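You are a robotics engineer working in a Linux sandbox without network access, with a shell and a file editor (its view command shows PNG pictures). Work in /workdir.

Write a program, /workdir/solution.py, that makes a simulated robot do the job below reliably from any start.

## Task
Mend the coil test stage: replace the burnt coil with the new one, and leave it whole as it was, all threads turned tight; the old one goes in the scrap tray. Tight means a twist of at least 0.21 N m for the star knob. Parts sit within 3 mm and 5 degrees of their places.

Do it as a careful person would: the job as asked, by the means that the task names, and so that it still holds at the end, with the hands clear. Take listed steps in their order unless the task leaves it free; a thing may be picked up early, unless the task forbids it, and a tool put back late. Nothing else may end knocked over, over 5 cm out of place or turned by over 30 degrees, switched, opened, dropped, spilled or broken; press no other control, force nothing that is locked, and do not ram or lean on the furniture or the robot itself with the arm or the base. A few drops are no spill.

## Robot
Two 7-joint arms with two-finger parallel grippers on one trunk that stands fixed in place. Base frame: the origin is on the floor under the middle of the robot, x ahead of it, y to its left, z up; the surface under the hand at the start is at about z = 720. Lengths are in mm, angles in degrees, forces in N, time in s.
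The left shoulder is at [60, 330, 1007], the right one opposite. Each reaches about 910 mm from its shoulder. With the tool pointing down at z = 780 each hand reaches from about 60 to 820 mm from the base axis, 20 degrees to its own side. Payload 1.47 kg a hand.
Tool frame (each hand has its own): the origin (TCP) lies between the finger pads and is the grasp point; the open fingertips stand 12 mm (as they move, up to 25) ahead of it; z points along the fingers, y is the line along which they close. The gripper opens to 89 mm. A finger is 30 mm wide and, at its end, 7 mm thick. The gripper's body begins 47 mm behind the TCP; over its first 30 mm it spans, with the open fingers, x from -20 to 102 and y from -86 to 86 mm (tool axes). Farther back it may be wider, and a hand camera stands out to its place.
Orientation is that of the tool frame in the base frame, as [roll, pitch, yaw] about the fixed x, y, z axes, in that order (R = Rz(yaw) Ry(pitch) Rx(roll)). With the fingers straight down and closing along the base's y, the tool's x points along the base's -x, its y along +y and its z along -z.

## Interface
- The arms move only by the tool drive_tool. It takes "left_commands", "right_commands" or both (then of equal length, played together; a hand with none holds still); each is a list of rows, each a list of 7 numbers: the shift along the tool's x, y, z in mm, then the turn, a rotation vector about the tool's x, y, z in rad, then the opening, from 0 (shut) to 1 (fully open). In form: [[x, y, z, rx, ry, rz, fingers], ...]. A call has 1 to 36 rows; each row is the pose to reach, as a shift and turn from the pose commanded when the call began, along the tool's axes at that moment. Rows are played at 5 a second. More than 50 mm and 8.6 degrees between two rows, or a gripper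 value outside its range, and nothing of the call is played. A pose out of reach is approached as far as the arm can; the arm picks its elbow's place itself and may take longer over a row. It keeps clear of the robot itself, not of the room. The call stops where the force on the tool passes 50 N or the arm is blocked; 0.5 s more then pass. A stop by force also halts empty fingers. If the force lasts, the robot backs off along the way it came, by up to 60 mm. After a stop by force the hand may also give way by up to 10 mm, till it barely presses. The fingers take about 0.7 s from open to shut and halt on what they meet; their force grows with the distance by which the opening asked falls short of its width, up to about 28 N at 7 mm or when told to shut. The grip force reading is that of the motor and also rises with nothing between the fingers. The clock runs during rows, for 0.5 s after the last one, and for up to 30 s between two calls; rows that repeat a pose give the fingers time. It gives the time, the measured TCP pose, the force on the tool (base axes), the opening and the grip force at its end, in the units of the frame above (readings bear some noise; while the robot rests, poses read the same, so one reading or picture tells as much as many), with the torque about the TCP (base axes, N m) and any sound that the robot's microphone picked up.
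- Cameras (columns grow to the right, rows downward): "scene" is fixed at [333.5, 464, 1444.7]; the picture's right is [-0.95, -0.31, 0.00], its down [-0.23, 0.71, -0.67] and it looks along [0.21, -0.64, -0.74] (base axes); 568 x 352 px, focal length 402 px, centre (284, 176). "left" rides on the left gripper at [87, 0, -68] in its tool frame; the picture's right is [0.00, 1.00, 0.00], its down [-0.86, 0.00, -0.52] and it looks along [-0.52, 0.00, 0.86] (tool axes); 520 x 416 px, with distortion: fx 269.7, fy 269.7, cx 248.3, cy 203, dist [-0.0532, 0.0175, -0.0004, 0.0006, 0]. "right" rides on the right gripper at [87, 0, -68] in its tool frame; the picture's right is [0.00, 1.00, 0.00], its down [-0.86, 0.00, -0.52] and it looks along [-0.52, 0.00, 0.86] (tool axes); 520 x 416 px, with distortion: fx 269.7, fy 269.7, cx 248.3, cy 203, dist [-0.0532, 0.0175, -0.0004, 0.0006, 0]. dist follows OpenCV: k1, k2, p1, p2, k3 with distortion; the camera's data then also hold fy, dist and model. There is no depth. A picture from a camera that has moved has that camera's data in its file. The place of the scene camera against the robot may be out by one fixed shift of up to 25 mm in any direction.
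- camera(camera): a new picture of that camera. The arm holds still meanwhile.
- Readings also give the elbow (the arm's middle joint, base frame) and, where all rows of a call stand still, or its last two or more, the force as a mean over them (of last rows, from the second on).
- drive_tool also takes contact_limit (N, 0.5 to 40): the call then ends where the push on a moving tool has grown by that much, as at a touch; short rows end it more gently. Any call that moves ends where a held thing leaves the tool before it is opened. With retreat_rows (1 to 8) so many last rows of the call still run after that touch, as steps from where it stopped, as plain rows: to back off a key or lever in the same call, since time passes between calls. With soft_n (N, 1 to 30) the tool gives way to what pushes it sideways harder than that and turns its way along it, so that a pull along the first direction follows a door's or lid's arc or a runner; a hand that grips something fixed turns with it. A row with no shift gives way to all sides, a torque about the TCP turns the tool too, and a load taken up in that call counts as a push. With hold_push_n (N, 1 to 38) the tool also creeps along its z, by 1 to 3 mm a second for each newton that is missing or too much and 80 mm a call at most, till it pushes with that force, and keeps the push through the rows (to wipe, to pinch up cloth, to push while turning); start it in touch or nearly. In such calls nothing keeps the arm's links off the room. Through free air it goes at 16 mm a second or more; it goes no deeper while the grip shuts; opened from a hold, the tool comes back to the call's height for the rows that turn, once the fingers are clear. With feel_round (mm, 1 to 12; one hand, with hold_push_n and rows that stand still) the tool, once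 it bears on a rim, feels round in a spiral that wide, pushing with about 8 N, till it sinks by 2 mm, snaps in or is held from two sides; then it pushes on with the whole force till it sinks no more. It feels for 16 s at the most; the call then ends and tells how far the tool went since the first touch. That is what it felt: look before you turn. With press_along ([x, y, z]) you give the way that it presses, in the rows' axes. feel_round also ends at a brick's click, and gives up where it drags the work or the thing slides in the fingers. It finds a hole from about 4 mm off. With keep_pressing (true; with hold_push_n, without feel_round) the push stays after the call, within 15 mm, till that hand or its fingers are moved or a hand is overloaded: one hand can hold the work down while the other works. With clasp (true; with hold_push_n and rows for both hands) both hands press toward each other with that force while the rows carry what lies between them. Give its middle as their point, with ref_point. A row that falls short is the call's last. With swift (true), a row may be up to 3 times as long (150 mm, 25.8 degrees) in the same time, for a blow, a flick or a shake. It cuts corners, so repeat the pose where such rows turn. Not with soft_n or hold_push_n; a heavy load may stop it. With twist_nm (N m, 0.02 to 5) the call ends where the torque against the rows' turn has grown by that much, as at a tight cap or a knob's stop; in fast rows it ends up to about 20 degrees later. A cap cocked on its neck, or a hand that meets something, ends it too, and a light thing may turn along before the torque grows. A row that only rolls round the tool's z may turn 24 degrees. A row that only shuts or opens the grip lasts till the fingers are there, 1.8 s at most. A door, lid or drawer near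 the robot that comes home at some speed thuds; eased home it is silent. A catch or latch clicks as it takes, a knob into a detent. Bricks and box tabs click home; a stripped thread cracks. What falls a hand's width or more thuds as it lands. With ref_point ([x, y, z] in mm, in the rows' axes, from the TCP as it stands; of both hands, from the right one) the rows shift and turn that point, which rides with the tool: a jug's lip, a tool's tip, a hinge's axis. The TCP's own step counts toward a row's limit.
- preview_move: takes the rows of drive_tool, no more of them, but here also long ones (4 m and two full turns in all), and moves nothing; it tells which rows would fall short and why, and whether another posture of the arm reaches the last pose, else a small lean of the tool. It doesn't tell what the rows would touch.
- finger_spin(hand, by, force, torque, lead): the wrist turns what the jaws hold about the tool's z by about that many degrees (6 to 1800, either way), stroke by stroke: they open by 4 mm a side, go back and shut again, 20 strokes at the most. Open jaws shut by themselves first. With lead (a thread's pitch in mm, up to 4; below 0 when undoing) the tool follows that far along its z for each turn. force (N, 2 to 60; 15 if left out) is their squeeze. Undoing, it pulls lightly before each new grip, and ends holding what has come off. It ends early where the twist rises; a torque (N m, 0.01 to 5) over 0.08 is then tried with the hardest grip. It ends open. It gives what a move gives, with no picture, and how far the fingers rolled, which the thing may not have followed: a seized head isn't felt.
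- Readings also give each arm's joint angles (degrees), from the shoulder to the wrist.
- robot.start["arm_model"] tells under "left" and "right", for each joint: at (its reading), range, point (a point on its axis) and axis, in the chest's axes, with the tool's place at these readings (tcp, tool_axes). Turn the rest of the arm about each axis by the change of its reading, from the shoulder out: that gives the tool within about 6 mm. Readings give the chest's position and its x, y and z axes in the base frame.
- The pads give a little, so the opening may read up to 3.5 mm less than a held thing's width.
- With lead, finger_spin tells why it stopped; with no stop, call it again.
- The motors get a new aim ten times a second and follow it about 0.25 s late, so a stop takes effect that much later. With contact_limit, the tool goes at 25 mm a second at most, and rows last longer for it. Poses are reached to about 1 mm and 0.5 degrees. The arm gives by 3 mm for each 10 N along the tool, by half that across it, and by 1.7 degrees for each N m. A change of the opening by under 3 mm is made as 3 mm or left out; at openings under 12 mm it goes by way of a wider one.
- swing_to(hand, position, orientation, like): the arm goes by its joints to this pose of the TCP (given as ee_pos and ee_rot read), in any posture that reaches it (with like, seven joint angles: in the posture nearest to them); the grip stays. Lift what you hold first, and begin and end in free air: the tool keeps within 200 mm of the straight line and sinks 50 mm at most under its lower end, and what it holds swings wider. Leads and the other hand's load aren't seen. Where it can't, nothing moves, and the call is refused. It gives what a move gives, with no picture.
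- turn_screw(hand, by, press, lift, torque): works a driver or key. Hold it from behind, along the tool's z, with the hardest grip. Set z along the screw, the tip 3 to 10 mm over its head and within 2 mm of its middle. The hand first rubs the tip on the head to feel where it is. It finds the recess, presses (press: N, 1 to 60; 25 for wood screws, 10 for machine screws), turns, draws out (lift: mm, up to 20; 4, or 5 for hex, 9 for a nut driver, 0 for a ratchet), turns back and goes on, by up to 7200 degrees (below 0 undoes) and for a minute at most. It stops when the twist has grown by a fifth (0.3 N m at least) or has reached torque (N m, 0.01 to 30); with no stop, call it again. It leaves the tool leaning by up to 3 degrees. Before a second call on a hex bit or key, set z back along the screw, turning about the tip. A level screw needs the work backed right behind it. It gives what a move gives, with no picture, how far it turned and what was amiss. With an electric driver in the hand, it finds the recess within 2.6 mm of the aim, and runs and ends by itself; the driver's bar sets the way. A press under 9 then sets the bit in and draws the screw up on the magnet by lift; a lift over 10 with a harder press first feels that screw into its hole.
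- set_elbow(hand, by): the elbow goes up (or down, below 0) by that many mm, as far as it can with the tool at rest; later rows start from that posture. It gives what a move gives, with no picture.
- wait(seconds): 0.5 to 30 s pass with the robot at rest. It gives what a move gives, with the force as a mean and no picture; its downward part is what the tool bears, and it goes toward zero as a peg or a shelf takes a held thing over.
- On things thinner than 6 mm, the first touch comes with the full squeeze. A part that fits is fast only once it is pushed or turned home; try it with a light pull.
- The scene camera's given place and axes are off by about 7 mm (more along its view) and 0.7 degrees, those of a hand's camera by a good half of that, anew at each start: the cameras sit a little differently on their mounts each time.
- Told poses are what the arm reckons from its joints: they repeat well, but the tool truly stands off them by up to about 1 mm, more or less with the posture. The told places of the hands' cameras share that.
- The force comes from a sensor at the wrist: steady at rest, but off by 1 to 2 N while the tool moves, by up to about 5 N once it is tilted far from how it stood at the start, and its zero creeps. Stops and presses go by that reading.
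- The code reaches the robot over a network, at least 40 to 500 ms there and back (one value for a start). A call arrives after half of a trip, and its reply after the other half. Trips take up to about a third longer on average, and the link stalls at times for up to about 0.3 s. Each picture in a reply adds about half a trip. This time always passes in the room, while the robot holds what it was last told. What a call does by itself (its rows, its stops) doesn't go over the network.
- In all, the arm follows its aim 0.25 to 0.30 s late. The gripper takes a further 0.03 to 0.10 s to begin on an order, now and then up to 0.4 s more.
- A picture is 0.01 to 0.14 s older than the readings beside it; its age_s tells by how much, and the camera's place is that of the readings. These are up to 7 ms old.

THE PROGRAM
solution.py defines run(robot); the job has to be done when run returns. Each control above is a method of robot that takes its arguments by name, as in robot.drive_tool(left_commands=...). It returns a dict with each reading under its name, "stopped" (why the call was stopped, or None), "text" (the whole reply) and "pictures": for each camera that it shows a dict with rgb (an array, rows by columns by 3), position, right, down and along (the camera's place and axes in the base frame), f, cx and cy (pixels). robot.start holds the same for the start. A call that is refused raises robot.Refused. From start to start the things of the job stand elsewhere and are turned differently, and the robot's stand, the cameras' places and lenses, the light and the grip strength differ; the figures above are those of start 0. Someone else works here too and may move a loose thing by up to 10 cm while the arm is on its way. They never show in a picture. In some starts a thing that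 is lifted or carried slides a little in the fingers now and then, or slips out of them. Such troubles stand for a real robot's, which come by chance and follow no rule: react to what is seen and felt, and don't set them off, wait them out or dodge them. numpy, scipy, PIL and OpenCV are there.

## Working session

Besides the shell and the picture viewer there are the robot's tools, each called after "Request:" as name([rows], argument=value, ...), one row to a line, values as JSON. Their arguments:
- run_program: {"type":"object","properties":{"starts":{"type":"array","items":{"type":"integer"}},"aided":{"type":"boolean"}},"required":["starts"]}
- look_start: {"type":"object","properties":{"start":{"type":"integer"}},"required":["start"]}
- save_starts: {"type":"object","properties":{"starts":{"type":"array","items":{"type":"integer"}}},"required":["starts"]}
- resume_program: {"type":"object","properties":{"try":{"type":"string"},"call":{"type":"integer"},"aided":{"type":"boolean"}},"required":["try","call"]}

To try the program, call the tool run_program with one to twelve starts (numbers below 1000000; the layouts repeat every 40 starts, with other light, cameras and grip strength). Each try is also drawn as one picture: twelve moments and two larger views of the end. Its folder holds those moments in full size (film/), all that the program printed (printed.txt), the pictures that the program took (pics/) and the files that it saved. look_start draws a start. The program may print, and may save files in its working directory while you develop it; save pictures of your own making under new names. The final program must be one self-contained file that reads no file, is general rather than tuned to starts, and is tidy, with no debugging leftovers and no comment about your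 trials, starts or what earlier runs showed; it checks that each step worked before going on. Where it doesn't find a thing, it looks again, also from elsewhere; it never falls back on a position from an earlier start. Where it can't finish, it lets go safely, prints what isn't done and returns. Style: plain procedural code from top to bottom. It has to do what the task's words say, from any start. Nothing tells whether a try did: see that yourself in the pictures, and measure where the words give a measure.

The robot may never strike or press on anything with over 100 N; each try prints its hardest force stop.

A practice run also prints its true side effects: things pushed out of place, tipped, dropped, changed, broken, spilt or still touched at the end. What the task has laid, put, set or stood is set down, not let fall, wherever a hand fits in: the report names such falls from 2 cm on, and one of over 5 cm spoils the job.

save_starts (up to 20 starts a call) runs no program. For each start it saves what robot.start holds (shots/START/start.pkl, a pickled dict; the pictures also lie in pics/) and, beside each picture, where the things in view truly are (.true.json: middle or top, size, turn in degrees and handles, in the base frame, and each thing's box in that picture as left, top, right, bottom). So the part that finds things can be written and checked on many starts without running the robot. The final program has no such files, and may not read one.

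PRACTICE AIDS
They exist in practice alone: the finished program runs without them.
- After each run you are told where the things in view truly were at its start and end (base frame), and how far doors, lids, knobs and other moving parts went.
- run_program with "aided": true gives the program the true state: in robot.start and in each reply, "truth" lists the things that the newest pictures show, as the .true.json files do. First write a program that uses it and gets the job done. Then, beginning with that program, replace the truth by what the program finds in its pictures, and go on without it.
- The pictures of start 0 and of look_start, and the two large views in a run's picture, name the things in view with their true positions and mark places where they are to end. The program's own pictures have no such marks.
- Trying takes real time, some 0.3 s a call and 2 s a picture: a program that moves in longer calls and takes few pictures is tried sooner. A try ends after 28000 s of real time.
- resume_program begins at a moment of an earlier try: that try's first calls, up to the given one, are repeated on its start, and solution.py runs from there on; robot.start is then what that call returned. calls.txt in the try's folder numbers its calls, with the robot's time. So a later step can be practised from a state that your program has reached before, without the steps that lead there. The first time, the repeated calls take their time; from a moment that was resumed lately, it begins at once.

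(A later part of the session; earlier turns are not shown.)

```bash
cd /workdir && cat src/5_job.py
```

```text
# ---------------------------------------------------------------- picking up

def grasp_point(name, pose, yaw, lean):
    """Where the TCP goes to grip a thing at a pose; a leaning finger's corner stays up."""
    thing = things[name]
    pads = apply(pose, thing['grip']) + 8 * np.sin(np.radians(abs(lean))) * UP
    return pads - (fingertip(thing['width']) - thing['depth']) * tool_pose(pads, yaw, lean)[:3, 2]


def facing(name):
    """The yaw at which the jaws sit flat on a thing, and at which leaning the hand would raise it."""
    pose = things[name]['pose']
    if 0 < things[name]['tilt'] < 180:
        return np.degrees(np.arctan2(-pose[1, 2], -pose[0, 2]))
    return heading(pose)


def grip_step(name):
    """The turn between grips on a thing. A knob on its side can be drawn out of a corner with any."""
    return 18 if 'knob' in name and things[name]['tilt'] else things[name]['period']


def serves(hand, name, pose, yaw, lean):
    """Whether a hand can grip a thing at a pose and lift it from there."""
    position = grasp_point(name, pose, yaw, lean)
    return reaches(hand, position + (CLEAR + things[name]['height'] - pose[2, 3]) * UP, yaw, lean)


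def plan_strokes(name):
    """The hand, lean, middle yaw and length of the strokes that turn a knob on its stud."""
    pose = seat(name)
    hand = min(SIDE, key=lambda side: norm(pose[:3, 3] - shoulder(side)) - 5 * SIDE[side])
    middle = middle_yaw(hand, pose[:3, 3])
    for lean, span in ((0, 216), (-6, 144), (-10, 144), (-10, 108), (-14, 108), (-14, 72)):
        if all(serves(hand, name, pose, middle + part * span, lean) for part in (-0.6, 0.6)):
            return hand, lean, middle, span
    raise Mishap(f'the {name} is out of reach')


def suits(name, hand, lean, goal):
    """Whether a hand that takes a thing up at a lean can bring it straight to its goal."""
    if not upright(name):
        return False
    if 'knob' in name and (goal is not None or on_seat(name)):
        return (hand, lean) == plan_strokes(name)[:2]
    return goal is None or serves(hand, name, goal, -180 * SIDE[hand], lean)


def plan_grasp(name, goal):
    """The best hand, yaw and lean to grip a thing with; one that has toppled wants room to be turned."""
    thing, step, options = things[name], grip_step(name), []
    for hand in SIDE:
        middle = middle_yaw(hand, place(name))
        yaws = nearest_turn(facing(name), middle, step) + step * np.arange(-9, 10)
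        for lean in range(24 if thing['tilt'] else 0, -31, -2):
            detour = 60 * (not suits(name, hand, lean, goal)) + 4 * arms[hand]['resting']
            for yaw in yaws[np.abs(yaws - middle) < 150]:
                askew = abs(nearest_turn(yaw - facing(name), 0)) if thing['period'] == 360 else 0
                failed = sum(abs(nearest_turn(yaw - other, 0)) < 15 for other in thing['failed'])
                if serves(hand, name, thing['pose'], yaw, lean):
                    options.append((abs(yaw - middle) / 30 - lean + detour + min(askew, 50) + 40 * failed,
                                    hand, yaw, lean))
    if not options:
        raise Mishap(f'the {name} is out of reach')
    best, obstacles = (np.inf,), scenery(name) + table_solids()
    for effort, hand, yaw, lean in sorted(options):
        if effort < best[0]:
            pose = tool_pose(grasp_point(name, thing['pose'], yaw, lean), yaw, lean)
            cramped = max(0, overlap(placed(hand_solids(thing['opening']), pose), obstacles) + 1.5)
            best = min(best, (effort + 20 * cramped, hand, yaw, lean))
    return best[1:]


def hover_over(name, goal):
    """Bring a hand above a thing and see that it still lies as thought: the hand, yaw and lean."""
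    thing = things[name]
    for _ in range(5):
        if thing['lost']:
            search(name)
        hand, yaw, lean = plan_grasp(name, goal)
        before, state = place(name), (thing['tilt'], on_seat(name))
        above = grasp_point(name, thing['pose'], yaw, min(lean, 0)) + HOVER * UP
        open_fingers(hand, thing['opening'])
        travel(hand, within_reach(hand, above, yaw, min(lean, 0)), yaw, min(lean, 0))
        if locate(look(hand), name) and norm(place(name) - before) < 10 and (thing['tilt'], on_seat(name)) == state:
            flat = nearest_turn(facing(name), yaw, grip_step(name))
            if abs(flat - yaw) < 25:
                return hand, flat, lean
    raise Mishap(f"the {name} can't be made out from close by")


def come_down(hand, name, yaw, lean):
    """Lower the open fingers round a thing."""
    position = grasp_point(name, things[name]['pose'], yaw, lean)
    cross_to(hand, position + 30 * UP, yaw, lean)
    cross_to(hand, position, yaw, lean)
    settle(hand, position, yaw, lean, 0.8)


def close_on(hand, name):
    """Shut the fingers and check that a thing of the right width is between them."""
    thing = things[name]
    arms[hand]['opening'] = 0
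    drive(hand, np.zeros((2, 6)))
    gap = reading(hand, 'finger_gap')
    if not (gap > 12 if thing['tilt'] else -4 < gap - thing['width'] < 3):
        open_fingers(hand, thing['opening'])
        move(hand, stance(hand)[0] + HOVER * UP, step=15)
        raise Mishap(f'the fingers missed the {name}')


def take_hold(hand, name):
    arms[hand].update(holds=name, in_hand=inv(tool(hand)) @ things[name]['pose'], lean=stance(hand)[2])


def ease_off(hand):
    """Give way to the sideways force on the tool."""
    command('wait', seconds=0.5)
    move(hand, stance(hand)[0] + (0.1 * reading(hand, 'contact_force') * [1, 1, 0]).clip(-1, 1))


def lift(hand, by):
    """Draw the held thing straight up, easing off sideways where it binds."""
    name, top = arms[hand]['holds'], stance(hand)[0][2] + by
    for _ in range(4):
        if not move(hand, np.array([*stance(hand)[0][:2], top]), step=4, contact_limit=12):
            return
        ease_off(hand)
    open_fingers(hand, things[name]['opening'])
    things[name]['lost'] = True
    raise Mishap(f'the {name} is stuck')


def take_up(name, goal=None):
    """Take a thing up: the hand that holds it, and whether that grip will do at the goal."""
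    hand, yaw, lean = hover_over(name, goal)
    will_do = suits(name, hand, lean, goal)
    if 'knob' in name and on_seat(name):
        unscrew(hand, name)
    else:
        things[name]['failed'].append(yaw)
        come_down(hand, name, yaw, lean)
        things[name]['failed'].clear()
        close_on(hand, name)
        take_hold(hand, name)
        lift(hand, things[name]['entry'] + 5)
    return hand, will_do


def fetch(name, goal):
    """Take a thing up for its goal; one that lies badly is first laid better. Tell which hand holds it."""
    for _ in range(6):
        hand, will_do = take_up(name, goal)
        if will_do:
            return hand
        put_on_table(hand)
    raise Mishap(f"the {name} can't be set upright")


# ---------------------------------------------------------------- setting down

def level_lean(hand):
    """The lean that brings the held thing upright, or as near to that as the table allows."""
    arm = arms[hand]
    held, tilt = arm['in_hand'], things[arm['holds']]['tilt']
    lean = arm['lean'] - tilt if tilt else np.degrees(np.arctan2(-held[0, 2], -held[2, 2]))
    return float(np.clip(lean, -55, 20))


def carrying_stance(hand, position, yaw):
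    """The tool's position, yaw and lean that hold the thing level at a position."""
    lean = level_lean(hand)
    return position - tool_pose(position, yaw, lean)[:3, :3] @ arms[hand]['in_hand'][:3, 3], yaw, lean


def load_solids(hand, yaw):
    """The solids of the held thing and of the hand, were the thing to stand on the origin."""
    thing = things[arms[hand]['holds']]
    pose = tool_pose(*carrying_stance(hand, np.zeros(3), yaw))
    pose[2, 3] -= lowest(placed(thing['solids'], pose @ arms[hand]['in_hand']))
    return placed(thing['solids'], pose @ arms[hand]['in_hand']), placed(hand_solids(thing['opening']), pose), pose


def touch_down(hand, position, yaw, lean, start, within):
    """Lower the tool from some way above a position till its load bears: how far above it that is."""
    cross_to(hand, position + start * UP, yaw, lean)
    settle(hand, position + start * UP, yaw, lean, within)
    if not move(hand, stance(hand)[0] - (start + 10) * UP, step=1.5, contact_limit=4):
        raise Mishap(f"nothing bears the {arms[hand]['holds']}")
    return stance(hand)[0][2] - position[2]


def let_go(hand, level):
    """Open the fingers, back off and see how the thing has come to lie; its origin should be at a level."""
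    name = arms[hand]['holds']
    thing = things[name]
    open_fingers(hand, thing['opening'])
    thing.update(pose=shifted((*place(name)[:2], level), heading(thing['pose'])), lost=bool(thing['tilt']))
    move(hand, stance(hand)[0] + HOVER * UP, step=15)
    if thing['tilt']:
        cross_to(hand, np.array([*place(name)[:2], travel_height(hand)]), stance(hand)[1], 0)
    if not locate(look(hand), name):
        raise Mishap(f"the {name} isn't where it was set down")


def set_down(hand, point, yaw):
    """Set the held thing down on a point of a level surface."""
    name, lean = arms[hand]['holds'], level_lean(hand)
    position = point + load_solids(hand, yaw)[2][:3, 3]
    if things[name]['tilt']:
        cross_to(hand, np.array([*position[:2], CLEAR + 50]), yaw, 0)
    if touch_down(hand, position, yaw, lean, 20, 2) > 13:
        raise Mishap(f'something lies under the {name}')
    let_go(hand, point[2] + things[name]['height'])


def put_on_table(hand):
    """Set the held thing down on a bare spot. A hand that has to lean far does so toward its own side."""
    name, lean = arms[hand]['holds'], level_lean(hand)
    yaw, wanted = -180 * SIDE[hand], apply(things['stage']['pose'], things[name]['parking'])
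    if lean < -16:
        yaw, wanted = -90 * SIDE[hand], np.array([place('stage')[0] - 190, -60 * SIDE[hand], TABLE])
    (load, gripper, pose), obstacles = load_solids(hand, yaw), scenery(name) + job['blocked']
    for point in bare_spots(wanted, load):
        if (reaches(hand, np.array([*(point + pose[:3, 3])[:2], CLEAR + 50]), yaw, lean)
                and overlap(placed(load, shifted(point)), obstacles) < -35
                and overlap(placed(gripper, shifted(point)), obstacles) < -12):
            try:
                return set_down(hand, point, yaw)
            finally:
                if arms[hand]['holds']:
                    job['blocked'] += placed(load, shifted(point))
    raise Mishap(f'there is no room on the table for the {name}')


def tray_goal():
    return shifted(place('tray') + 29 * UP)


def put_in_tray(hand):
    """Set the held thing down in the middle of the tray."""
    yaw = -180 * SIDE[hand]
    for _ in range(3):
        before = place('tray')
        cross_to(hand, *carrying_stance(hand, np.array([*before[:2], CLEAR + 25]), yaw))
        if not locate(look(hand), 'tray'):
            break
        if norm(place('tray') - before) < 15:
            return set_down(hand, place('tray') + 4 * UP, yaw)
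    raise Mishap("the tray isn't where it was")


def hold_over_seat(hand, height, yaw):
    """Bring the held thing to a height above its seat, and see there how it sits in the fingers."""
    name = arms[hand]['holds']
    cross_to(hand, *carrying_stance(hand, seat(name)[:3, 3] + height * UP, yaw))
    look(hand)
    if not arms[hand]['sees_load']:
        raise Mishap(f"the {name} doesn't sit in the fingers as it should")


def square_yaw(hand):
    """The yaw that lines the held thing up with its seat."""
    name = arms[hand]['holds']
    yaw = stance(hand)[1] + heading(seat(name)) - heading(things[name]['pose'])
    return nearest_turn(yaw, -180 * SIDE[hand], 180)


def put_on_stage(hand):
    """Lower the held coil or clamp into its seat, feeling to either side where it doesn't enter."""
    name = arms[hand]['holds']
    entry = things[name]['entry']
    nudges = [(0, 0), (0, 0), (0, 0.7), (0, -0.7), (0, 1.4), (0, -1.4)]
    if name == 'clamp':
        nudges = [(0, 0), (0, 0), (1.2, 0), (-1.2, 0), (0, 1.2), (0, -1.2)]
    for nudge in nudges:
        hold_over_seat(hand, entry + 14, square_yaw(hand))
        goal = apply(seat(name), (*nudge, 0))
        high = touch_down(hand, *carrying_stance(hand, goal, square_yaw(hand)), entry + 3, 0.4)
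        for _ in range(4):
            if 2.5 < high < entry - 3:
                ease_off(hand)
                move(hand, stance(hand)[0] - (high + 4) * UP, step=1.5, contact_limit=6)
                high = place(name)[2] - goal[2]
        if high <= 2.5:
            return let_go(hand, goal[2])
        lift(hand, entry + 5 - high)
    raise Mishap(f"the {name} doesn't go into its seat")


# ---------------------------------------------------------------- turning the knobs

def turn(hand, angle, lean, pace, pivot=(0, 0, 16.5), **limits):
    """Turn about the vertical through a point of the tool frame; shut fingers follow the thread.

    It tells whether a limit ended the turn, and how far the hand went.
    """
    axis = tool_pose((0, 0, 0), 0, lean)[2, :3]
    lead = PITCH / 360 if arms[hand]['opening'] == 0 else 0
    count = int(abs(angle) / pace) + 1
    rows = []
    for part in angle * np.arange(1, count + 1) / count:
        spin = np.radians(part) * axis
        rows.append([*(pivot - Rotation.from_rotvec(spin).apply(pivot) + lead * part * axis), *spin])
    before = stance(hand)[1]
    stopped = drive(hand, np.round(rows, 6), **limits)
    if stopped and not limits:
        raise Mishap(f'the {hand} arm was {stopped}')
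    return bool(stopped), abs(stance(hand)[1] - before)


def grip_again(hand, name, rise, yaw, lean):
    """Open, turn back to a yaw and grip a knob that stands some way up its stud.

    It tells the wrist's torque about the vertical before the fingers shut.
    """
    open_fingers(hand, things[name]['opening'])
    turn(hand, yaw - stance(hand)[1], lean, 8 if lean else 22)
    things[name]['pose'] = shifted(seat(name)[:3, 3] + rise * UP, yaw)
    move(hand, grasp_point(name, things[name]['pose'], yaw, lean), yaw, lean)
    idle = reading(hand, 'wrist_torque')[2]
    close_on(hand, name)
    return idle


def comes_off(hand):
    """Pull lightly on the gripped knob; one that is off its thread comes up."""
    return not move(hand, stance(hand)[0] + 10 * UP, step=2, contact_limit=6)


def unscrew(hand, name):
    """Turn a knob off its stud, with the hand above it, till it can be lifted."""
    _, lean, middle, span = plan_strokes(name)
    yaw = nearest_turn(facing(name), middle - span / 2, 36)
    rise = float(np.clip(place(name)[2] - seat(name)[2, 3], 0, TRAVEL))
    things[name]['pose'] = shifted(seat(name)[:3, 3] + rise * UP)
    come_down(hand, name, yaw, lean)
    for _ in range(3200 // span):
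        grip_again(hand, name, rise, yaw, lean)
        turn(hand, span, lean, 8 if lean else 22)
        rise = min(rise + PITCH * span / 360, TRAVEL)
        things[name]['pose'] = shifted(seat(name)[:3, 3] + rise * UP, yaw + span)
        take_hold(hand, name)
        if comes_off(hand):
            return
        arms[hand]['holds'] = None
    open_fingers(hand, things[name]['opening'])
    raise Mishap(f"the {name} doesn't come off")


def start_thread(hand, yaw, span):
    """Set the held knob on its stud and give it a first turn that takes."""
    name = arms[hand]['holds']
    for nudge in ((0, 0), (0, 0), (1.5, 0), (-1.5, 0), (0, 1.5), (0, -1.5)):
        hold_over_seat(hand, 22, yaw)
        if abs(touch_down(hand, *carrying_stance(hand, apply(seat(name), (*nudge, TRAVEL)), yaw), 5, 0.4)) < 3:
            move(hand, stance(hand)[0] - 0.6 * UP)
            turn(hand, -span, stance(hand)[2], 8, arms[hand]['in_hand'][:3, 3], twist_nm=0.15)
        if not comes_off(hand):
            return
    raise Mishap(f"the {name} doesn't take on its thread")


def tighten(hand, lean, idle):
    """Turn on in small steps till the twist is high enough; tell the most that the knob took."""
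    most = last = 0
    for _ in range(18):
        turn(hand, -3, lean, 8)
        last, before = reading(hand, 'wrist_torque')[2] - idle, last
        most = max(most, (last + before) / 2)
        if most >= TIGHT:
            break
    return most


def screw_on(hand):
    """Screw the held knob down on its stud till it is tight."""
    name = arms[hand]['holds']
    _, lean, middle, span = plan_strokes(name)
    yaw = middle + span / 2
    start_thread(hand, yaw, span)
    turned, snug, twist_held = span, False, 0
    for _ in range(3200 // span):
        rise = max(TRAVEL - PITCH * turned / 360, 0)
        idle = grip_again(hand, name, rise, yaw, lean)
        if snug:
            twist_held = tighten(hand, lean, idle)
            snug = twist_held > 0.15
            if twist_held >= TIGHT:
                break
        else:
            snug, angle = turn(hand, -span, lean, 7 if lean or rise < 1.5 else 22, twist_nm=0.11)
            turned += angle
    take_hold(hand, name)
    let_go(hand, seat(name)[2, 3] + rise)
    if twist_held < 0.26 or rise > 2:
        raise Mishap(f"the {name} doesn't go down tight")
    print(f'The {name} is tight at {twist_held:.2f} N m.')


# ---------------------------------------------------------------- the job

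def is_home(name):
    """Whether a thing sits in its seat, with room to spare on what the task allows."""
    off = inv(seat(name)) @ things[name]['pose']
    askew = 0 if 'knob' in name else abs(nearest_turn(heading(off), 0, 180))
    return on_seat(name) and norm(off[:2, 3]) < 1.8 and abs(off[2, 3]) < 3 and askew < 2.5


def in_tray(name):
    inside = apply(inv(things['tray']['pose']), place(name))
    return not things[name]['lost'] and np.abs(inside[:2]).max() < 40 and inside[2] < 35


def park(name):
    put_on_table(take_up(name)[0])


def scrap(name):
    if things['tray']['lost']:
        search('tray')
    put_in_tray(fetch(name, tray_goal()))
    if not in_tray(name):
        raise Mishap(f"the {name} isn't in the tray")


def mount(name):
    hand = fetch(name, seat(name))
    if 'knob' in name:
        screw_on(hand)
    else:
        put_on_stage(hand)
    if not is_home(name):
        raise Mishap(f"the {name} doesn't sit right")


def empty_hands():
    """Set down whatever a hand still holds."""
    for hand, arm in arms.items():
        for _ in range(4):
            if arm['holds']:
                try:
                    put_on_table(hand)
                except (Mishap, job['robot'].Refused) as mishap:
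                    print(f'Trouble while setting down: {mishap}.')


def attempt(action, *names):
    """Do a step, and after a mishap do it again; tell whether it worked."""
    for _ in range(8):
        try:
            action(*names)
            return True
        except (Mishap, job['robot'].Refused) as mishap:
            print(f'Trouble: {mishap}.')
            empty_hands()
    return False


def run(robot):
    job.update(robot=robot, readings=robot.start, blocked=[])
    for hand in SIDE:
        arms[hand] = {'opening': 89, 'holds': None, 'resting': False, 'mount': np.eye(4)}
    steps = [('find the stage, the tray and the new coil', survey),
             ('take the near knob off', park, 'near knob'),
             ('take the far knob off', park, 'far knob'),
             ('take the clamp off', park, 'clamp'),
             ('put the burnt coil in the tray', scrap, 'burnt coil'),
             ('seat the new coil', mount, 'new coil'),
             ('put the clamp back', mount, 'clamp'),
             ('screw the far knob tight', mount, 'far knob'),
             ('screw the near knob tight', mount, 'near knob')]
    while steps and attempt(*steps[0][1:]):
        steps.pop(0)
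    if all([attempt(rest, hand) for hand in SIDE]):
        attempt(raise_hands)
    print('Not done: ' + '; '.join(step[0] for step in steps) + '.' if steps else 'The stage is mended.')
```

```bash
cd /workdir && ls runs | tail -8 && cat dev/show.py && cat dev/drop.py && cat dev/build.sh && cat dev/hook.py 2>/dev/null | head -80; ls runs/018_start211 | head -30
```

```text
016_start166
017_start200
017_start202
017_start205
018_start200
018_start205
018_start211
018_start214
# show.py out.png scale ncols start:vNo:name[:spot|refit] ...   draws the sighting with per-point agreement
exec(open('/workdir/dev/off.py').read())
TN={'near knob':'star knob','far knob':'star knob','clamp':'coil clamp','tray':'scrap tray'}
def restore(f):
    d=pickle.load(open(f,'rb')); describe_things()
    for n,x in d['things'].items():
        things[n].update(pose=x[0],lost=x[1])
        if len(x)>2: things[n].update(things[n]['ways'][x[2]])
        elif 'knob' in n and x[0] is not None: things[n]['pose']=x[0]@shifted((0,0,0),-90)
    arms.clear(); arms.update(d['arms'])
    v=load(f); v=load(f,arms[v['side']]['mount']); return v
def pkl(s,n): return sorted(glob.glob(f'/workdir/runs/*_start{s}/v{int(n):03d}.pkl' if '_' not in s else f'/workdir/runs/{s}/v{int(n):03d}.pkl'))[-1]
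if __name__=='__main__':
  ims=[]
  for a in sys.argv[4:]:
    s,n,name,*how=a.split(':'); v=restore(pkl(s,n)); t0=time.time()
    r=(refit if how==['refit'] else spot)(v,name); lines=[]
    print(a,round(r['score'],2),r.get('tilt'),'pose' in r and (r['pose'][:3,3].round(1),round(tilt_of(r['pose']))),[(t['centre'],t['yaw'],t['tilt']) for t in v['truth'] or [] if t['name']==TN.get(name,name)],'%.1fs'%(time.time()-t0))
    if 'pose' in r: lines.append(outline(v,placed(things[name]['solids'],r['pose']),scenery(name)))
    ims.append(draw(v,lines,float(sys.argv[2])))
  mont(ims,int(sys.argv[3]),sys.argv[1])

_cross=cross_to; _D={'n':0}
def cross_to(hand,position,yaw,lean):
    if 'rng' not in _D: _D['rng']=np.random.default_rng(int(abs(job['robot'].start['pictures']['scene']['position'][0])*1000)+DROP_SEED)
    rng=_D['rng']; name=arms[hand]['holds']; here,y0,l0=stance(hand)
    if name and not things[name]['tilt'] and norm((position-here)[:2])>60 and _D.get(name,0)<2 and _D['n']<DROP_MAX and rng.random()<DROP_P[name[-4:]]:
        _D['n']+=1; _D[name]=_D.get(name,0)+1
        safe=travel_height(hand); f=rng.uniform(0.0,1.0); move(hand,np.array([*here[:2],safe]))
        p=here+(position-here)*f; p[2]=safe+rng.uniform(8,25); move(hand,p,y0+(yaw-y0)*f,l0)
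        w=np.radians([rng.uniform(-5.9,5.9),rng.uniform(-5.9,5.9),0])*(3 if 'knob' in name else DROP_TILT); g=(things[name]['width']+5)/89; v=rng.uniform(-12,12,2)
        rows=[[*(v*k),0,*(w*min(k,3)/3),0 if k<4 else g] for k in range(1,7)]
        _log('PRINT FORCED DROP',name,_r(p))
        command('drive_tool',**{hand+'_commands':[[float(x) for x in r] for r in rows]})
        command('drive_tool',**{hand+'_commands':[[0,0,0,*map(float,-w*k/3),g] for k in (1,2,3)]})
        drive(hand,np.zeros((2,6)))
    return _cross(hand,position,yaw,lean)
#!/bin/sh
cd /workdir; cat src/[1-9]_*.py > dev/clean.py
if [ "$1" = clean ]; then cp dev/clean.py solution.py
elif [ "$1" = drop ]; then (cat dev/clean.py dev/hook.py; echo "DROP_SEED=0; DROP_MAX=${5:-4}; DROP_TILT=${6:-2}; DROP_P={'knob':$2,'coil':$3,'lamp':$4}"; cat dev/drop.py) > solution.py
else cat dev/clean.py dev/hook.py > solution.py; fi
python3 -m pyflakes dev/clean.py 2>/dev/null; python3 -c "import ast;ast.parse(open('/workdir/solution.py').read())"; wc -l dev/clean.py


# ---- development hooks
import pickle as _pk, time as _tm, traceback as _tb
_LOG=[]; _n=[0]; _T={}
def _log(*a):
    s='%6.1f '%job['readings']['time_s']+' '.join(str(x) for x in a); _LOG.append(s)
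    with open('log.txt','a') as f: f.write(s+'\n')
def _r(x,n=1): return np.round(np.asarray(x,float),n).tolist()
_command=command
def command(control,**kw):
    r=_command(control,**kw)
    for k in r:
        if 'out of reach' in k or 'sound' in k or 'heard' in k: _log('!!!',k,r[k])
    held=[a['holds'] for a in arms.values() if a['holds']]
    for t in r.get('truth') or []:
        key=t['name']
        if key in ('new coil','burnt coil','coil clamp','scrap tray','star knob'):
            old=_T.setdefault(key,[]); c=np.array([*t['centre'],t['tilt']])
            if min([norm(o-c) for o in old[-(6 if key=='star knob' else 1):]],default=9)>3:
                old.append(c)
                if not (held and held[0][-4:] in key and t['tilt']<4) or 'left the' in (r.get('stopped') or ''): _log('    TRUTH',key,t['centre'],t['yaw'],t['tilt'],'held',held)
            elif key=='star knob':
                i=int(np.argmin([norm(o-c) for o in old])); old.append(old.pop(i))
    if control=='camera':
        _n[0]+=1; job['truth']=r.get('truth')
        _pk.dump({'pic':r['pictures'][kw['camera']],'truth':r.get('truth'),'state':{k:v for k,v in job['readings'].items() if k not in('pictures','truth','text')},
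                  'things':{n:(t['pose'],t['lost'],[w['turn'] for w in t['ways']].index(t['turn'])) for n,t in things.items()},'arms':arms},open('v%03d.pkl'%_n[0],'wb'))
    elif control!='wait':
        h=kw.get('hand') or ('left' if 'left_commands' in kw else 'right'); fr=[f.name for f in _tb.extract_stack()[-8:-1] if not f.name.startswith('_') and f.name not in('drive','command')]
        _log('/'.join(fr[-3:]),h[0],_r(reading(h,'ee_pos')),'y%.1f l%.1f'%stance(h)[1:],'g%.1f'%reading(h,'finger_gap'),'F',_r(reading(h,'contact_force')),'Tz',reading(h,'wrist_torque')[2],'J',[int(j) for j in reading(h,'joint angles')],(r['stopped'] or '')[:75])
    return r
def _tell(tag,name,found,t0):
    P=found.get('pose'); tn={'near knob':'star knob','far knob':'star knob','clamp':'coil clamp','tray':'scrap tray'}.get(name,name)
    T=[t for t in job.get('truth') or [] if t['name']==tn]
    if P is not None and T: T=[min(T,key=lambda t:norm(np.array(t['centre'])-P[:3,3]))]
    _log('  SEE v%03d'%_n[0],tag,name,'%.2f'%found['score'],'' if P is None else (_r(P[:3,3]),_r(heading(P)),'tilt',_r(tilt_of(P))),'TRUE',[(t['centre'],t['yaw'],t['tilt']) for t in T],'%.1fs'%(_tm.process_time()-t0))
_look=look
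def look(hand):
    t0=_tm.process_time()
    try: return _look(hand)
    finally:
        _log('LOOK v%03d'%_n[0],hand,'stage',None if things['stage']['pose'] is None else (_r(place('stage')[:2]),_r(heading(things['stage']['pose']),2)))
        if arms[hand]['holds']: _tell('held %s'%arms[hand].get('sees_load'),arms[hand]['holds'],things[arms[hand]['holds']],t0)
def _wrap(f):
    def _g(view,name):
        t0=_tm.process_time(); found=f(view,name); _tell(f.__name__,name,found,t0); return found
    return _g
refit=_wrap(refit); spot=_wrap(spot)
_plan=plan_grasp
def plan_grasp(name,goal):
    t0=_tm.process_time(); r=_plan(name,goal); _log('  PLAN',name,r[0],_r(r[1]),r[2],'way',things[name]['tilt'],'%.1fs'%(_tm.process_time()-t0)); return r
_print=print
def print(*a): _log('PRINT',*a); _print('t=%.0f'%job['readings']['time_s'],*a)
calls.txt
film
film.png
log.txt
pics
printed.txt
solution.py
v001.pkl
v002.pkl
v003.pkl
v004.pkl
v005.pkl
v006.pkl
v007.pkl
v008.pkl
v009.pkl
v010.pkl
v011.pkl
v012.pkl
v013.pkl
v014.pkl
v015.pkl
v016.pkl
v017.pkl
v018.pkl
v019.pkl
v020.pkl
v021.pkl
v022.pkl
v023.pkl
```

```bash
cd /workdir && export OMP_NUM_THREADS=1 OPENBLAS_NUM_THREADS=1; grep -n "TRUTH\|PRINT" runs/018_start211/log.txt | head -30; grep -n "TRUTH\|PRINT" runs/018_start214/log.txt | head -30; python3 dev/show.py /workdir/dev/o.png 1 3 "018_start211:34:new coil" "018_start211:35:new coil" "018_start211:36:new coil" "018_start211:37:new coil" "018_start211:38:new coil" "018_start211:39:new coil"
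```

```text
1:   1.0     TRUTH new coil [448.0, -55.0, 745.0] -171.0 0 held []
2:   1.0     TRUTH coil clamp [665.0, -50.0, 799.0] -90.0 0 held []
3:   1.0     TRUTH star knob [612.0, -50.0, 803.0] -90.0 0 held []
4:   1.0     TRUTH star knob [718.0, -50.0, 803.0] -90.0 0 held []
5:   1.0     TRUTH burnt coil [665.0, -50.0, 761.0] -90.0 0 held []
6:   1.0     TRUTH scrap tray [655.0, 232.0, 735.0] -119.0 0 held []
72: 118.4     TRUTH star knob [612.0, -50.0, 807.0] -88.0 0 held []
103: 169.4     TRUTH star knob [612.0, -50.0, 811.0] -86.0 1 held []
108: 173.1 PRINT FORCED DROP near knob [608.5, -53.4, 869.0]
113: 179.1 PRINT Trouble: the near knob slipped out of the fingers.
125: 199.4     TRUTH star knob [636.0, -45.0, 805.0] -105.0 1 held []
130: 203.6 PRINT FORCED DROP near knob [624.7, -49.3, 872.6]
132: 206.2     TRUTH star knob [514.0, -12.0, 729.0] -53.0 180 held ['near knob']
137: 211.2 PRINT Trouble: the near knob slipped out of the fingers.
162: 253.9     TRUTH star knob [514.0, -13.0, 742.0] -53.0 179 held ['near knob']
164: 255.4     TRUTH star knob [497.0, 4.0, 735.0] 166.0 86 held ['near knob']
166: 256.6     TRUTH star knob [500.0, 34.0, 732.0] 64.0 48 held []
168: 256.6 PRINT Trouble: the near knob slipped out of the fingers.
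184: 285.4     TRUTH star knob [501.0, 34.0, 746.0] 65.0 48 held ['near knob']
186: 287.1     TRUTH star knob [500.0, 34.0, 839.0] 64.0 48 held ['near knob']
188: 288.9     TRUTH star knob [477.0, -141.0, 853.0] 51.0 28 held ['near knob']
256: 420.4     TRUTH star knob [718.0, -50.0, 807.0] 165.0 0 held []
381: 650.4     TRUTH new coil [465.0, -35.0, 747.0] -43.0 90 held ['new coil']
383: 652.0     TRUTH new coil [467.0, -37.0, 745.0] -43.0 90 held []
385: 652.0 PRINT Trouble: the new coil slipped out of the fingers.
399: 671.0     TRUTH new coil [468.0, -37.0, 775.0] -43.0 90 held ['new coil']
401: 672.2     TRUTH new coil [469.0, -38.0, 850.0] -43.0 90 held ['new coil']
403: 673.6     TRUTH new coil [592.0, -45.0, 865.0] -73.0 90 held ['new coil']
405: 673.6 PRINT FORCED DROP new coil [591.5, -45.5, 893.4]
407: 675.4     TRUTH new coil [549.0, -178.0, 747.0] 123.0 153 held ['new coil']
1:   1.1     TRUTH new coil [613.0, -243.0, 745.0] 111.0 0 held []
2:   1.1     TRUTH coil clamp [665.0, 50.0, 799.0] -90.0 0 held []
3:   1.1     TRUTH star knob [612.0, 50.0, 803.0] -90.0 0 held []
4:   1.1     TRUTH star knob [718.0, 50.0, 803.0] -90.0 0 held []
5:   1.1     TRUTH burnt coil [665.0, 50.0, 761.0] -90.0 0 held []
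6:   1.1     TRUTH scrap tray [502.0, 233.0, 735.0] -80.0 0 held []
72: 133.2     TRUTH star knob [612.0, 50.0, 807.0] -90.0 0 held []
103: 191.2     TRUTH star knob [612.0, 51.0, 810.0] -90.0 0 held []
173: 342.4     TRUTH star knob [718.0, 50.0, 807.0] 165.0 0 held []
234: 476.8     TRUTH star knob [718.0, 51.0, 810.0] 170.0 0 held []
276: 553.9 PRINT FORCED DROP burnt coil [654.2, 62.2, 893.7]
277: 556.0     TRUTH burnt coil [651.0, 55.0, 768.0] 161.0 64 held ['burnt coil']
282: 562.6 PRINT Trouble: the burnt coil slipped out of the fingers.
328: 658.4     TRUTH burnt coil [651.0, 55.0, 769.0] 158.0 69 held []
332: 662.0 PRINT Trouble: the fingers missed the burnt coil.
344: 679.2 PRINT Trouble: the fingers missed the burnt coil.
354: 692.7 PRINT Trouble: the fingers missed the burnt coil.
364: 706.3 PRINT Trouble: the fingers missed the burnt coil.
374: 719.8 PRINT Trouble: the fingers missed the burnt coil.
384: 733.6 PRINT Trouble: the fingers missed the burnt coil.
394: 747.2 PRINT Trouble: the fingers missed the burnt coil.
400: 763.3 PRINT Not done: put the burnt coil in the tray; seat the new coil; put the clamp back; screw the far knob tight; screw the near knob tight.
018_start211:34:new coil 0.64 0.0 (array([661.7, -42. , 753. ]), 0) [([666.0, -52.0, 769.0], 100.0, 42)] 1.1s
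018_start211:35:new coil 0.65 0.0 (array([644.4, -36.4, 783.5]), 8) [([666.0, -52.0, 769.0], 100.0, 42)] 1.5s
018_start211:36:new coil 0.45 0.0 (array([662.7, -46.4, 787.4]), 12) [([666.0, -52.0, 769.0], 100.0, 42)] 0.7s
018_start211:37:new coil 0.67 90.0 (array([672.8, -47. , 782. ]), 90) [([666.0, -52.0, 769.0], 100.0, 42)] 1.1s
018_start211:38:new coil 0.0 0.0 (array([664.8, -50.4, 761. ]), 0) [([666.0, -52.0, 769.0], 100.0, 42)] 0.0s
018_start211:39:new coil 0.0 0.0 (array([664.8, -50.4, 761. ]), 0) [([666.0, -52.0, 769.0], 100.0, 42)] 0.0s
```

View /workdir/dev/o.png

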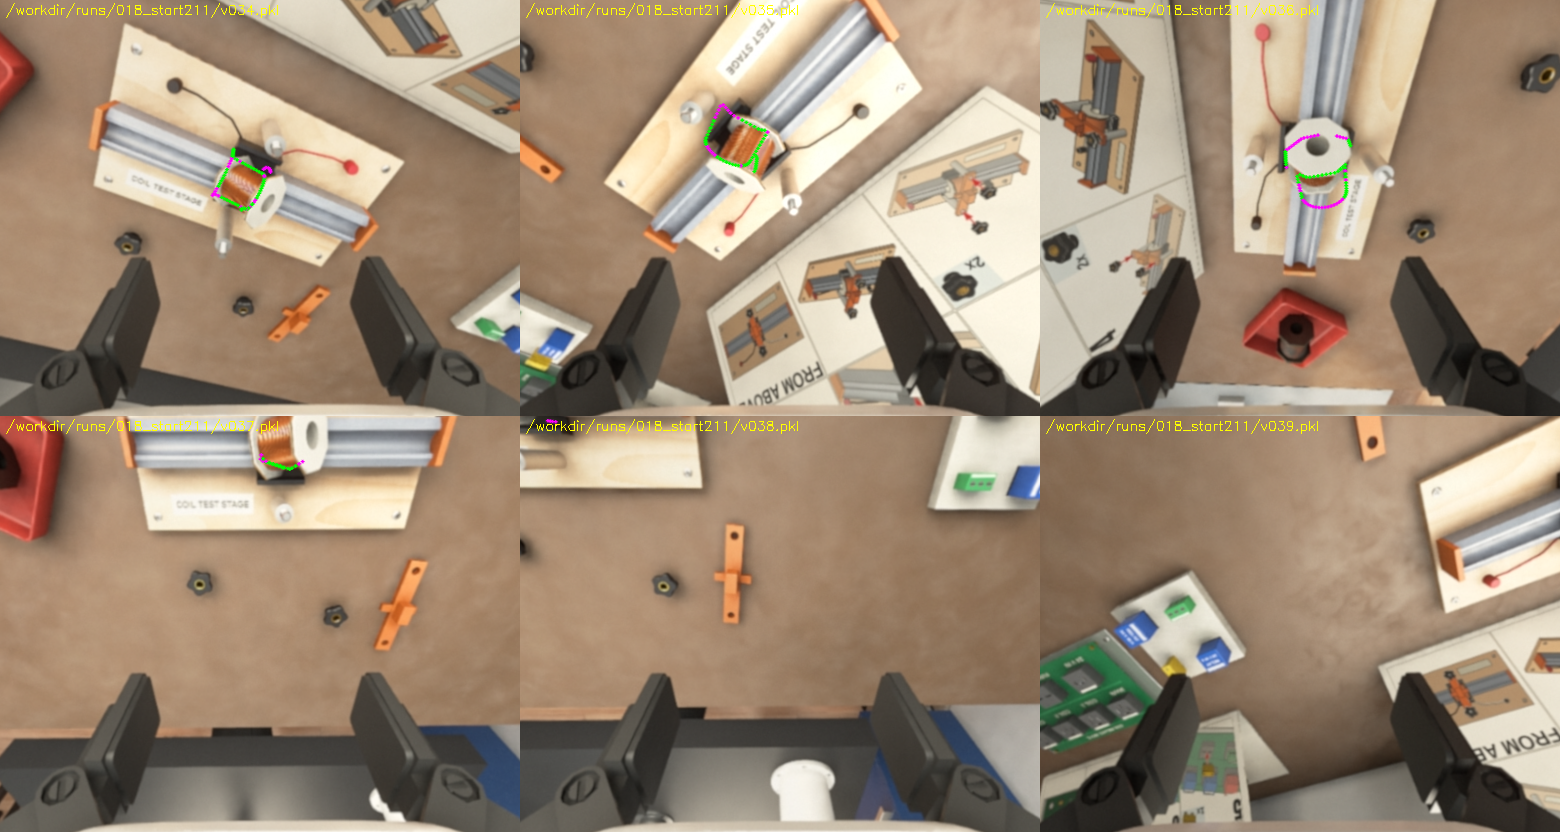

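```bash
cd /workdir && export OMP_NUM_THREADS=1 OPENBLAS_NUM_THREADS=1; sed -n 276,345p runs/018_start214/log.txt | cut -c1-200
```

```text
 553.9 PRINT FORCED DROP burnt coil [654.2, 62.2, 893.7]
 556.0     TRUTH burnt coil [651.0, 55.0, 768.0] 161.0 64 held ['burnt coil']
 556.0 scrap/put_in_tray/cross_to l [684.1, 39.9, 893.5] y180.4 l5.8 g48.7 F [0.1, -0.3, 0.5] Tz -0.01 J [18, 52, 3, 51, 11, 77, 18] 
 558.3 scrap/put_in_tray/cross_to l [684.1, 40.9, 892.2] y179.9 l0.2 g48.7 F [0.0, -0.4, 0.0] Tz 0.01 J [25, 51, -2, 53, 1, 75, 24] 
 560.0 scrap/put_in_tray/cross_to l [684.0, 40.7, 892.5] y179.9 l0.2 g0.0 F [-0.1, -0.2, 0.1] Tz 0.01 J [25, 51, -2, 53, 1, 75, 24] 
 562.6 put_in_tray/cross_to/open_fingers l [683.7, 39.5, 892.5] y179.9 l0.2 g60.3 F [0.0, -0.4, 0.1] Tz -0.01 J [26, 51, -2, 52, 1, 75, 24] 
 562.6 PRINT Trouble: the burnt coil slipped out of the fingers.
 564.4 cross_to/fly/move l [684.6, 40.9, 909.8] y155.1 l-0.0 g60.3 F [0.0, -0.3, -0.4] Tz -0.01 J [23, 51, 2, 50, -1, 78, 0] 
 565.8 hover_over/search/open_fingers l [684.9, 40.7, 910.3] y155.2 l-0.1 g88.7 F [-0.1, -0.2, 0.0] Tz -0.01 J [23, 51, 1, 50, -1, 78, 0] 
 567.2 LOOK v019 left stage ([664.7, 49.9], -0.09)
 567.2   SEE v019 spot burnt coil 0.77 ([652.4, 53.6, 771.0], 72.7, 'tilt', 16.1) TRUE [([651.0, 55.0, 768.0], 161.0, 64)] 0.8s
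 572.4 cross_to/fly/move l [684.9, 40.7, 910.0] y265.0 l-0.0 g88.7 F [-0.1, -0.4, -0.1] Tz 0.0 J [32, 51, -15, 50, 12, 78, 105] 
 573.8 LOOK v020 left stage ([664.8, 49.6], -0.1)
 573.8   SEE v020 spot burnt coil 0.47 ([664.9, -407.1, 742.0], -173.6, 'tilt', 90.0) TRUE [([651.0, 55.0, 768.0], 161.0, 64)] 0.7s
 582.0 cross_to/fly/move l [684.1, 40.1, 910.4] y45.1 l0.2 g88.7 F [0.1, -0.3, 0.0] Tz 0.0 J [15, 52, 20, 50, -16, 79, -103] 
 583.4 LOOK v021 left stage ([664.9, 49.9], -0.11)
 583.4   SEE v021 spot burnt coil 0.59 ([658.3, 56.1, 765.4], 77.0, 'tilt', 2.2) TRUE [([651.0, 55.0, 768.0], 161.0, 64)] 1.1s
 589.7 cross_to/fly/move l [419.4, 400.3, 1000.0] y180.0 l-0.1 g88.7 F [0.4, -0.4, 0.2] Tz 0.0 J [-12, -21, 0, 132, 0, 68, -11] 
 593.7 cross_to/fly/move r [560.6, -21.3, 960.5] y-179.9 l-0.0 g88.7 F [0.9, 0.2, -0.6] Tz 0.0 J [14, 24, 21, 87, -9, 70, 37] 
 595.0 LOOK v022 right stage ([664.9, 49.9], -0.11)
 595.0   SEE v022 spot burnt coil 0.23 ([664.8, 49.8, 761.0], -0.0, 'tilt', 0.0) TRUE [([651.0, 55.0, 768.0], 161.0, 64)] 0.0s
 598.6 cross_to/fly/move r [519.2, -257.6, 969.6] y-179.9 l-0.0 g88.7 F [0.7, 0.3, -0.2] Tz 0.0 J [-3, 0, 12, 117, 0, 63, 8] 
 600.0 LOOK v023 right stage ([664.9, 49.9], -0.11)
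 600.0   SEE v023 spot burnt coil 0.00 ([664.9, 49.9, 761.0], -0.1, 'tilt', 0.0) TRUE [([651.0, 55.0, 768.0], 161.0, 64)] 0.0s
 600.0   PLAN burnt coil left 72.7 -22 way 0.0 0.2s
 602.3 take_up/hover_over/open_fingers l [420.0, 400.1, 1000.4] y179.9 l0.5 g60.0 F [0.1, -0.2, 0.1] Tz -0.01 J [-12, -20, 1, 132, 0, 69, -11] 
 604.1 cross_to/fly/move r [419.2, -399.9, 998.8] y-180.2 l-0.1 g88.7 F [0.4, 0.1, -0.2] Tz 0.0 J [-11, -21, 0, 132, 0, 68, -11] 
 608.8 cross_to/fly/move l [658.3, 58.1, 856.6] y73.0 l-21.6 g60.0 F [-0.1, -0.5, -0.1] Tz -0.01 J [5, 44, 17, 76, 10, 60, -93] 
 610.2 cross_to/cross_to/move l [656.5, 56.6, 845.3] y72.9 l-22.1 g60.0 F [0.0, -0.4, 0.1] Tz -0.01 J [5, 44, 18, 77, 11, 59, -94] 
 611.6 LOOK v024 left stage ([664.8, 49.4], -0.1)
 611.6   SEE v024 refit burnt coil 0.64 ([652.7, 56.1, 762.0], 73.6, 'tilt', 15.6) TRUE [([651.0, 55.0, 768.0], 161.0, 64)] 0.0s
 611.6   SEE v024 spot burnt coil 0.41 ([664.4, 70.0, 782.0], -65.1, 'tilt', 90.0) TRUE [([651.0, 55.0, 768.0], 161.0, 64)] 1.1s
 615.2 cross_to/cross_to/move l [656.2, 55.3, 855.3] y72.4 l-22.2 g60.0 F [-0.1, -0.4, -0.2] Tz -0.01 J [5, 44, 18, 75, 10, 61, -94] 
 618.5 cross_to/fly/move l [652.5, 54.0, 910.0] y155.4 l0.1 g60.0 F [0.0, -0.6, -0.4] Tz -0.01 J [29, 40, -7, 69, 4, 71, -2] 
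 620.0 hover_over/search/open_fingers l [652.6, 54.0, 910.3] y155.3 l0.1 g88.7 F [0.1, -0.5, -0.3] Tz -0.01 J [29, 40, -6, 68, 4, 71, -2] 
 621.4 LOOK v025 left stage ([665.0, 50.0], -0.07)
 621.4   SEE v025 spot burnt coil 0.63 ([650.6, 54.7, 766.0], 75.7, 'tilt', 10.1) TRUE [([651.0, 55.0, 768.0], 161.0, 64)] 0.8s
 627.5 cross_to/fly/move l [652.9, 54.7, 910.0] y264.8 l0.3 g88.7 F [0.0, -0.5, -0.1] Tz 0.0 J [41, 42, -27, 69, 19, 71, 100] 
 628.8 LOOK v026 left stage ([664.6, 49.1], -0.08)
 628.8   SEE v026 spot burnt coil 0.50 ([662.0, -409.4, 742.0], -106.9, 'tilt', 90.0) TRUE [([651.0, 55.0, 768.0], 161.0, 64)] 0.9s
 637.2 cross_to/fly/move l [652.5, 53.5, 910.2] y45.0 l-0.1 g88.7 F [0.3, -0.4, -0.2] Tz 0.0 J [16, 40, 13, 68, -9, 71, -105] 
 638.6 LOOK v027 left stage ([665.2, 49.9], -0.09)
 638.6   SEE v027 spot burnt coil 0.91 ([651.5, 54.6, 767.2], 70.6, 'tilt', 22.1) TRUE [([651.0, 55.0, 768.0], 161.0, 64)] 1.4s
 638.6   PLAN burnt coil left 70.6 -30 way 0.0 0.2s
 643.2 take_up/hover_over/open_fingers l [652.3, 52.4, 910.4] y45.1 l-0.1 g60.0 F [0.0, -0.5, -0.1] Tz 0.0 J [16, 41, 13, 68, -9, 71, -105] 
 646.0 cross_to/fly/move l [657.3, 64.4, 855.6] y70.7 l-29.9 g60.0 F [0.2, -0.3, -0.3] Tz -0.02 J [2, 46, 18, 74, 18, 64, -102] 
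 648.3 cross_to/cross_to/move l [657.5, 65.5, 841.8] y70.7 l-29.9 g60.0 F [0.3, -0.3, -0.1] Tz -0.02 J [2, 47, 18, 75, 18, 62, -102] 
 649.6 LOOK v028 left stage ([664.7, 49.1], -0.08)
 649.6   SEE v028 refit burnt coil 0.78 ([651.1, 53.7, 767.2], 65.8, 'tilt', 22.1) TRUE [([651.0, 55.0, 768.0], 161.0, 64)] 0.0s
 649.6   SEE v028 spot burnt coil 0.54 ([663.9, 48.2, 761.0], 0.2, 'tilt', 0.0) TRUE [([651.0, 55.0, 768.0], 161.0, 64)] 1.0s
 653.0 cross_to/cross_to/move l [659.0, 62.8, 827.3] y65.7 l-29.9 g60.0 F [0.0, -0.3, 0.0] Tz -0.01 J [2, 51, 19, 70, 16, 65, -106] 
 655.3 cross_to/cross_to/move l [658.5, 63.8, 796.7] y65.8 l-29.9 g60.0 F [0.1, -0.3, -0.1] Tz -0.03 J [2, 53, 18, 71, 16, 62, -107] 
 658.4     TRUTH burnt coil [651.0, 55.0, 769.0] 158.0 69 held []
 658.4 fetch/take_up/close_on l [658.3, 64.9, 798.2] y66.1 l-30.1 g49.3 F [-1.8, 1.3, 3.1] Tz 0.08 J [2, 53, 18, 71, 16, 63, -107] 
 660.3 take_up/close_on/open_fingers l [658.0, 64.9, 798.6] y66.2 l-30.1 g60.0 F [0.0, -0.3, -0.3] Tz -0.01 J [2, 53, 18, 71, 16, 63, -106] 
 662.0 take_up/close_on/move l [657.8, 64.2, 840.6] y65.7 l-29.9 g60.0 F [-0.2, -0.2, -0.7] Tz 0.0 J [2, 49, 19, 71, 16, 66, -105] 
 662.0 PRINT Trouble: the fingers missed the burnt coil.
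 662.0   PLAN burnt coil left 65.8 0 way 0.0 0.2s
 663.2 cross_to/cross_to/move l [657.9, 64.2, 856.3] y65.7 l-30.0 g60.0 F [0.4, -0.4, -0.4] Tz -0.04 J [2, 48, 19, 70, 16, 68, -105] 
 665.1 cross_to/fly/move l [656.8, 58.3, 856.8] y66.1 l-0.3 g60.0 F [0.3, 0.0, 0.1] Tz 0.0 J [19, 43, 7, 73, -5, 64, -86] 
 666.8 cross_to/cross_to/move l [654.2, 54.5, 839.8] y65.9 l0.1 g60.0 F [0.0, -0.1, 0.3] Tz 0.0 J [19, 44, 7, 74, -6, 61, -86] 
 668.2 LOOK v029 left stage ([665.0, 49.9], -0.14)
 668.2   SEE v029 refit burnt coil 0.89 ([651.3, 55.2, 767.2], 69.8, 'tilt', 22.1) TRUE [([651.0, 55.0, 769.0], 161.0, 66)] 0.0s
 670.5 cross_to/cross_to/move l [655.0, 58.2, 824.3] y69.4 l0.1 g60.0 F [0.1, -0.7, 0.1] Tz 0.0 J [20, 45, 6, 75, -5, 59, -83] 
 672.6 cross_to/cross_to/move l [654.9, 58.4, 794.4] y69.8 l0.1 g60.0 F [0.1, -0.3, -0.2] Tz 0.0 J [20, 47, 6, 76, -6, 56, -82] 
 675.6 fetch/take_up/close_on l [654.7, 58.7, 795.2] y70.0 l0.3 g48.1 F [-2.7, 1.6, 2.6] Tz 0.05 J [20, 47, 6, 76, -6, 56, -82] 
 677.6 take_up/close_on/open_fingers l [654.6, 58.8, 795.1] y70.0 l0.3 g59.7 F [0.2, -0.3, -0.3] Tz -0.01 J [20, 47, 6, 76, -6, 56, -82] 
 679.2 take_up/close_on/move l [655.2, 58.3, 839.9] y70.0 l-0.1 g59.7 F [0.2, -0.2, -0.1] Tz -0.01 J [19, 43, 7, 75, -5, 60, -82] 
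 679.2 PRINT Trouble: the fingers missed the burnt coil.
 679.2   PLAN burnt coil left 69.8 0 way 0.0 0.2s
```

```bash
cd /workdir && cat dev/ev.sh; sh dev/ev.sh 018_start200 900 1030 | cut -c1-190; echo; sh dev/ev.sh 018_start200 1400 1470 | cut -c1-190
```

```text
#!/bin/sh
# ev.sh run t0 t1 : events only
awk -v a=${2:-0} -v b=${3:-99999} '$1>=a && $1<=b' /workdir/runs/*$1/log.txt | grep "SEE\|PRINT\|PLAN\|TRUTH\|!!!" | grep -v "TRUTH star knob \[[0-9.]*, [-0-9.]*, 8[01]" | sed 's/\.0\b//g; s/  */ /g' | cut -c1-175
 912 SEE v052 refit clamp 0.99 ([615.5, -101.3, 799], 179.7, 'tilt', 0) TRUE [([616, -100, 799], -90, 0)] 0.0s
 912 PLAN far knob right -169 0 way 0 0.0s
 920.9 SEE v053 refit far knob 0.07 ([468.7, -153.3, 729], -151.1, 'tilt', 0) TRUE [([466, -39, 735], 13, 90)] 0.1s
 920.9 SEE v053 spot far knob 0.83 ([465.8, -40.3, 735], -77.8, 'tilt', 90) TRUE [([466, -39, 735], 13, 90)] 1.6s
 920.9 PLAN far knob right -95.8 16 way 90 0.2s
 932.3 SEE v054 refit far knob 0.88 ([466, -40, 735], -77.6, 'tilt', 90) TRUE [([466, -39, 735], 13, 90)] 0.1s
 937.6 PRINT Trouble: the right hand met something on its way down.
 937.6 PLAN far knob right -113.6 18 way 90 0.3s
 945.7 SEE v055 refit far knob 0.85 ([466.2, -39.8, 735], -77, 'tilt', 90) TRUE [([466, -39, 735], 13, 90)] 0.1s
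 950.8 PRINT Trouble: the right hand met something on its way down.
 950.8 PLAN far knob right -149 24 way 90 0.4s
 959.3 SEE v056 refit far knob 0.90 ([466.3, -39.7, 735], -76.5, 'tilt', 90) TRUE [([466, -39, 735], 13, 90)] 0.1s
 969.1 TRUTH star knob [451, -16, 732] -66 48 held []
 970.2 PRINT Trouble: the right hand met something on its way down.
 970.2 PLAN far knob right -130.5 24 way 90 0.4s
 978.4 SEE v057 refit far knob 0.96 ([466.2, -39.6, 735], -76.5, 'tilt', 90) TRUE [([466, -39, 735], 13, 90)] 0.1s
 989.1 PRINT Trouble: the right hand met something on its way down.
 989.1 PLAN far knob right -166.5 24 way 90 0.4s
 997.6 SEE v058 refit far knob 0.77 ([465.3, -40.6, 735], -72.4, 'tilt', 90) TRUE [([466, -39, 735], 13, 90)] 0.1s
 997.6 SEE v058 spot far knob 0.77 ([465.3, -40.6, 735], -72.3, 'tilt', 90) TRUE [([466, -39, 735], 13, 90)] 1.7s
1010.1 PRINT Trouble: the right hand met something on its way down.
1010.1 PLAN far knob right -180.4 24 way 90 0.3s
1018.3 SEE v059 refit far knob 0.81 ([465.9, -40.1, 735], -76.1, 'tilt', 90) TRUE [([466, -39, 735], 13, 90)] 0.2s
1018.3 SEE v059 spot far knob 0.78 ([466.2, -40, 735], -76.1, 'tilt', 90) TRUE [([466, -39, 735], 13, 90)] 1.9s
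1030 TRUTH star knob [442, -14, 732] -61 23 held []

1402.4 PRINT Trouble: the near knob slipped out of the fingers.
1407.8 SEE v072 spot near knob 0.90 ([497, 36.9, 732], 126.3, 'tilt', 52) TRUE [([497, 37, 732], 158, 52)] 2.4s
1407.8 PLAN near knob right -233.7 24 way 52 1.0s
1421.4 SEE v073 refit near knob 0.87 ([496.2, 35.2, 732], -170.5, 'tilt', 52) TRUE [([497, 37, 732], 158, 52)] 0.2s
1432.7 TRUTH scrap tray [474, 108, 735] -60 0 held []
1432.7 PRINT Trouble: the right hand met something on its way down.
1432.7 PLAN near knob right -210.8 20 way 52 2.1s
1442.4 SEE v074 refit near knob 0.92 ([496.2, 34.4, 732], -164.2, 'tilt', 52) TRUE [([497, 37, 732], 158, 52)] 0.2s
1453.3 TRUTH burnt coil [473, 112, 749] -90 0 held []
1453.3 PRINT Trouble: the right hand met something on its way down.
1453.3 PLAN near knob right -60.5 8 way 52 1.8s
1466.1 SEE v075 refit near knob 0.93 ([494.5, 36.4, 732], -131.1, 'tilt', 52) TRUE [([497, 37, 732], 158, 52)] 0.2s
```

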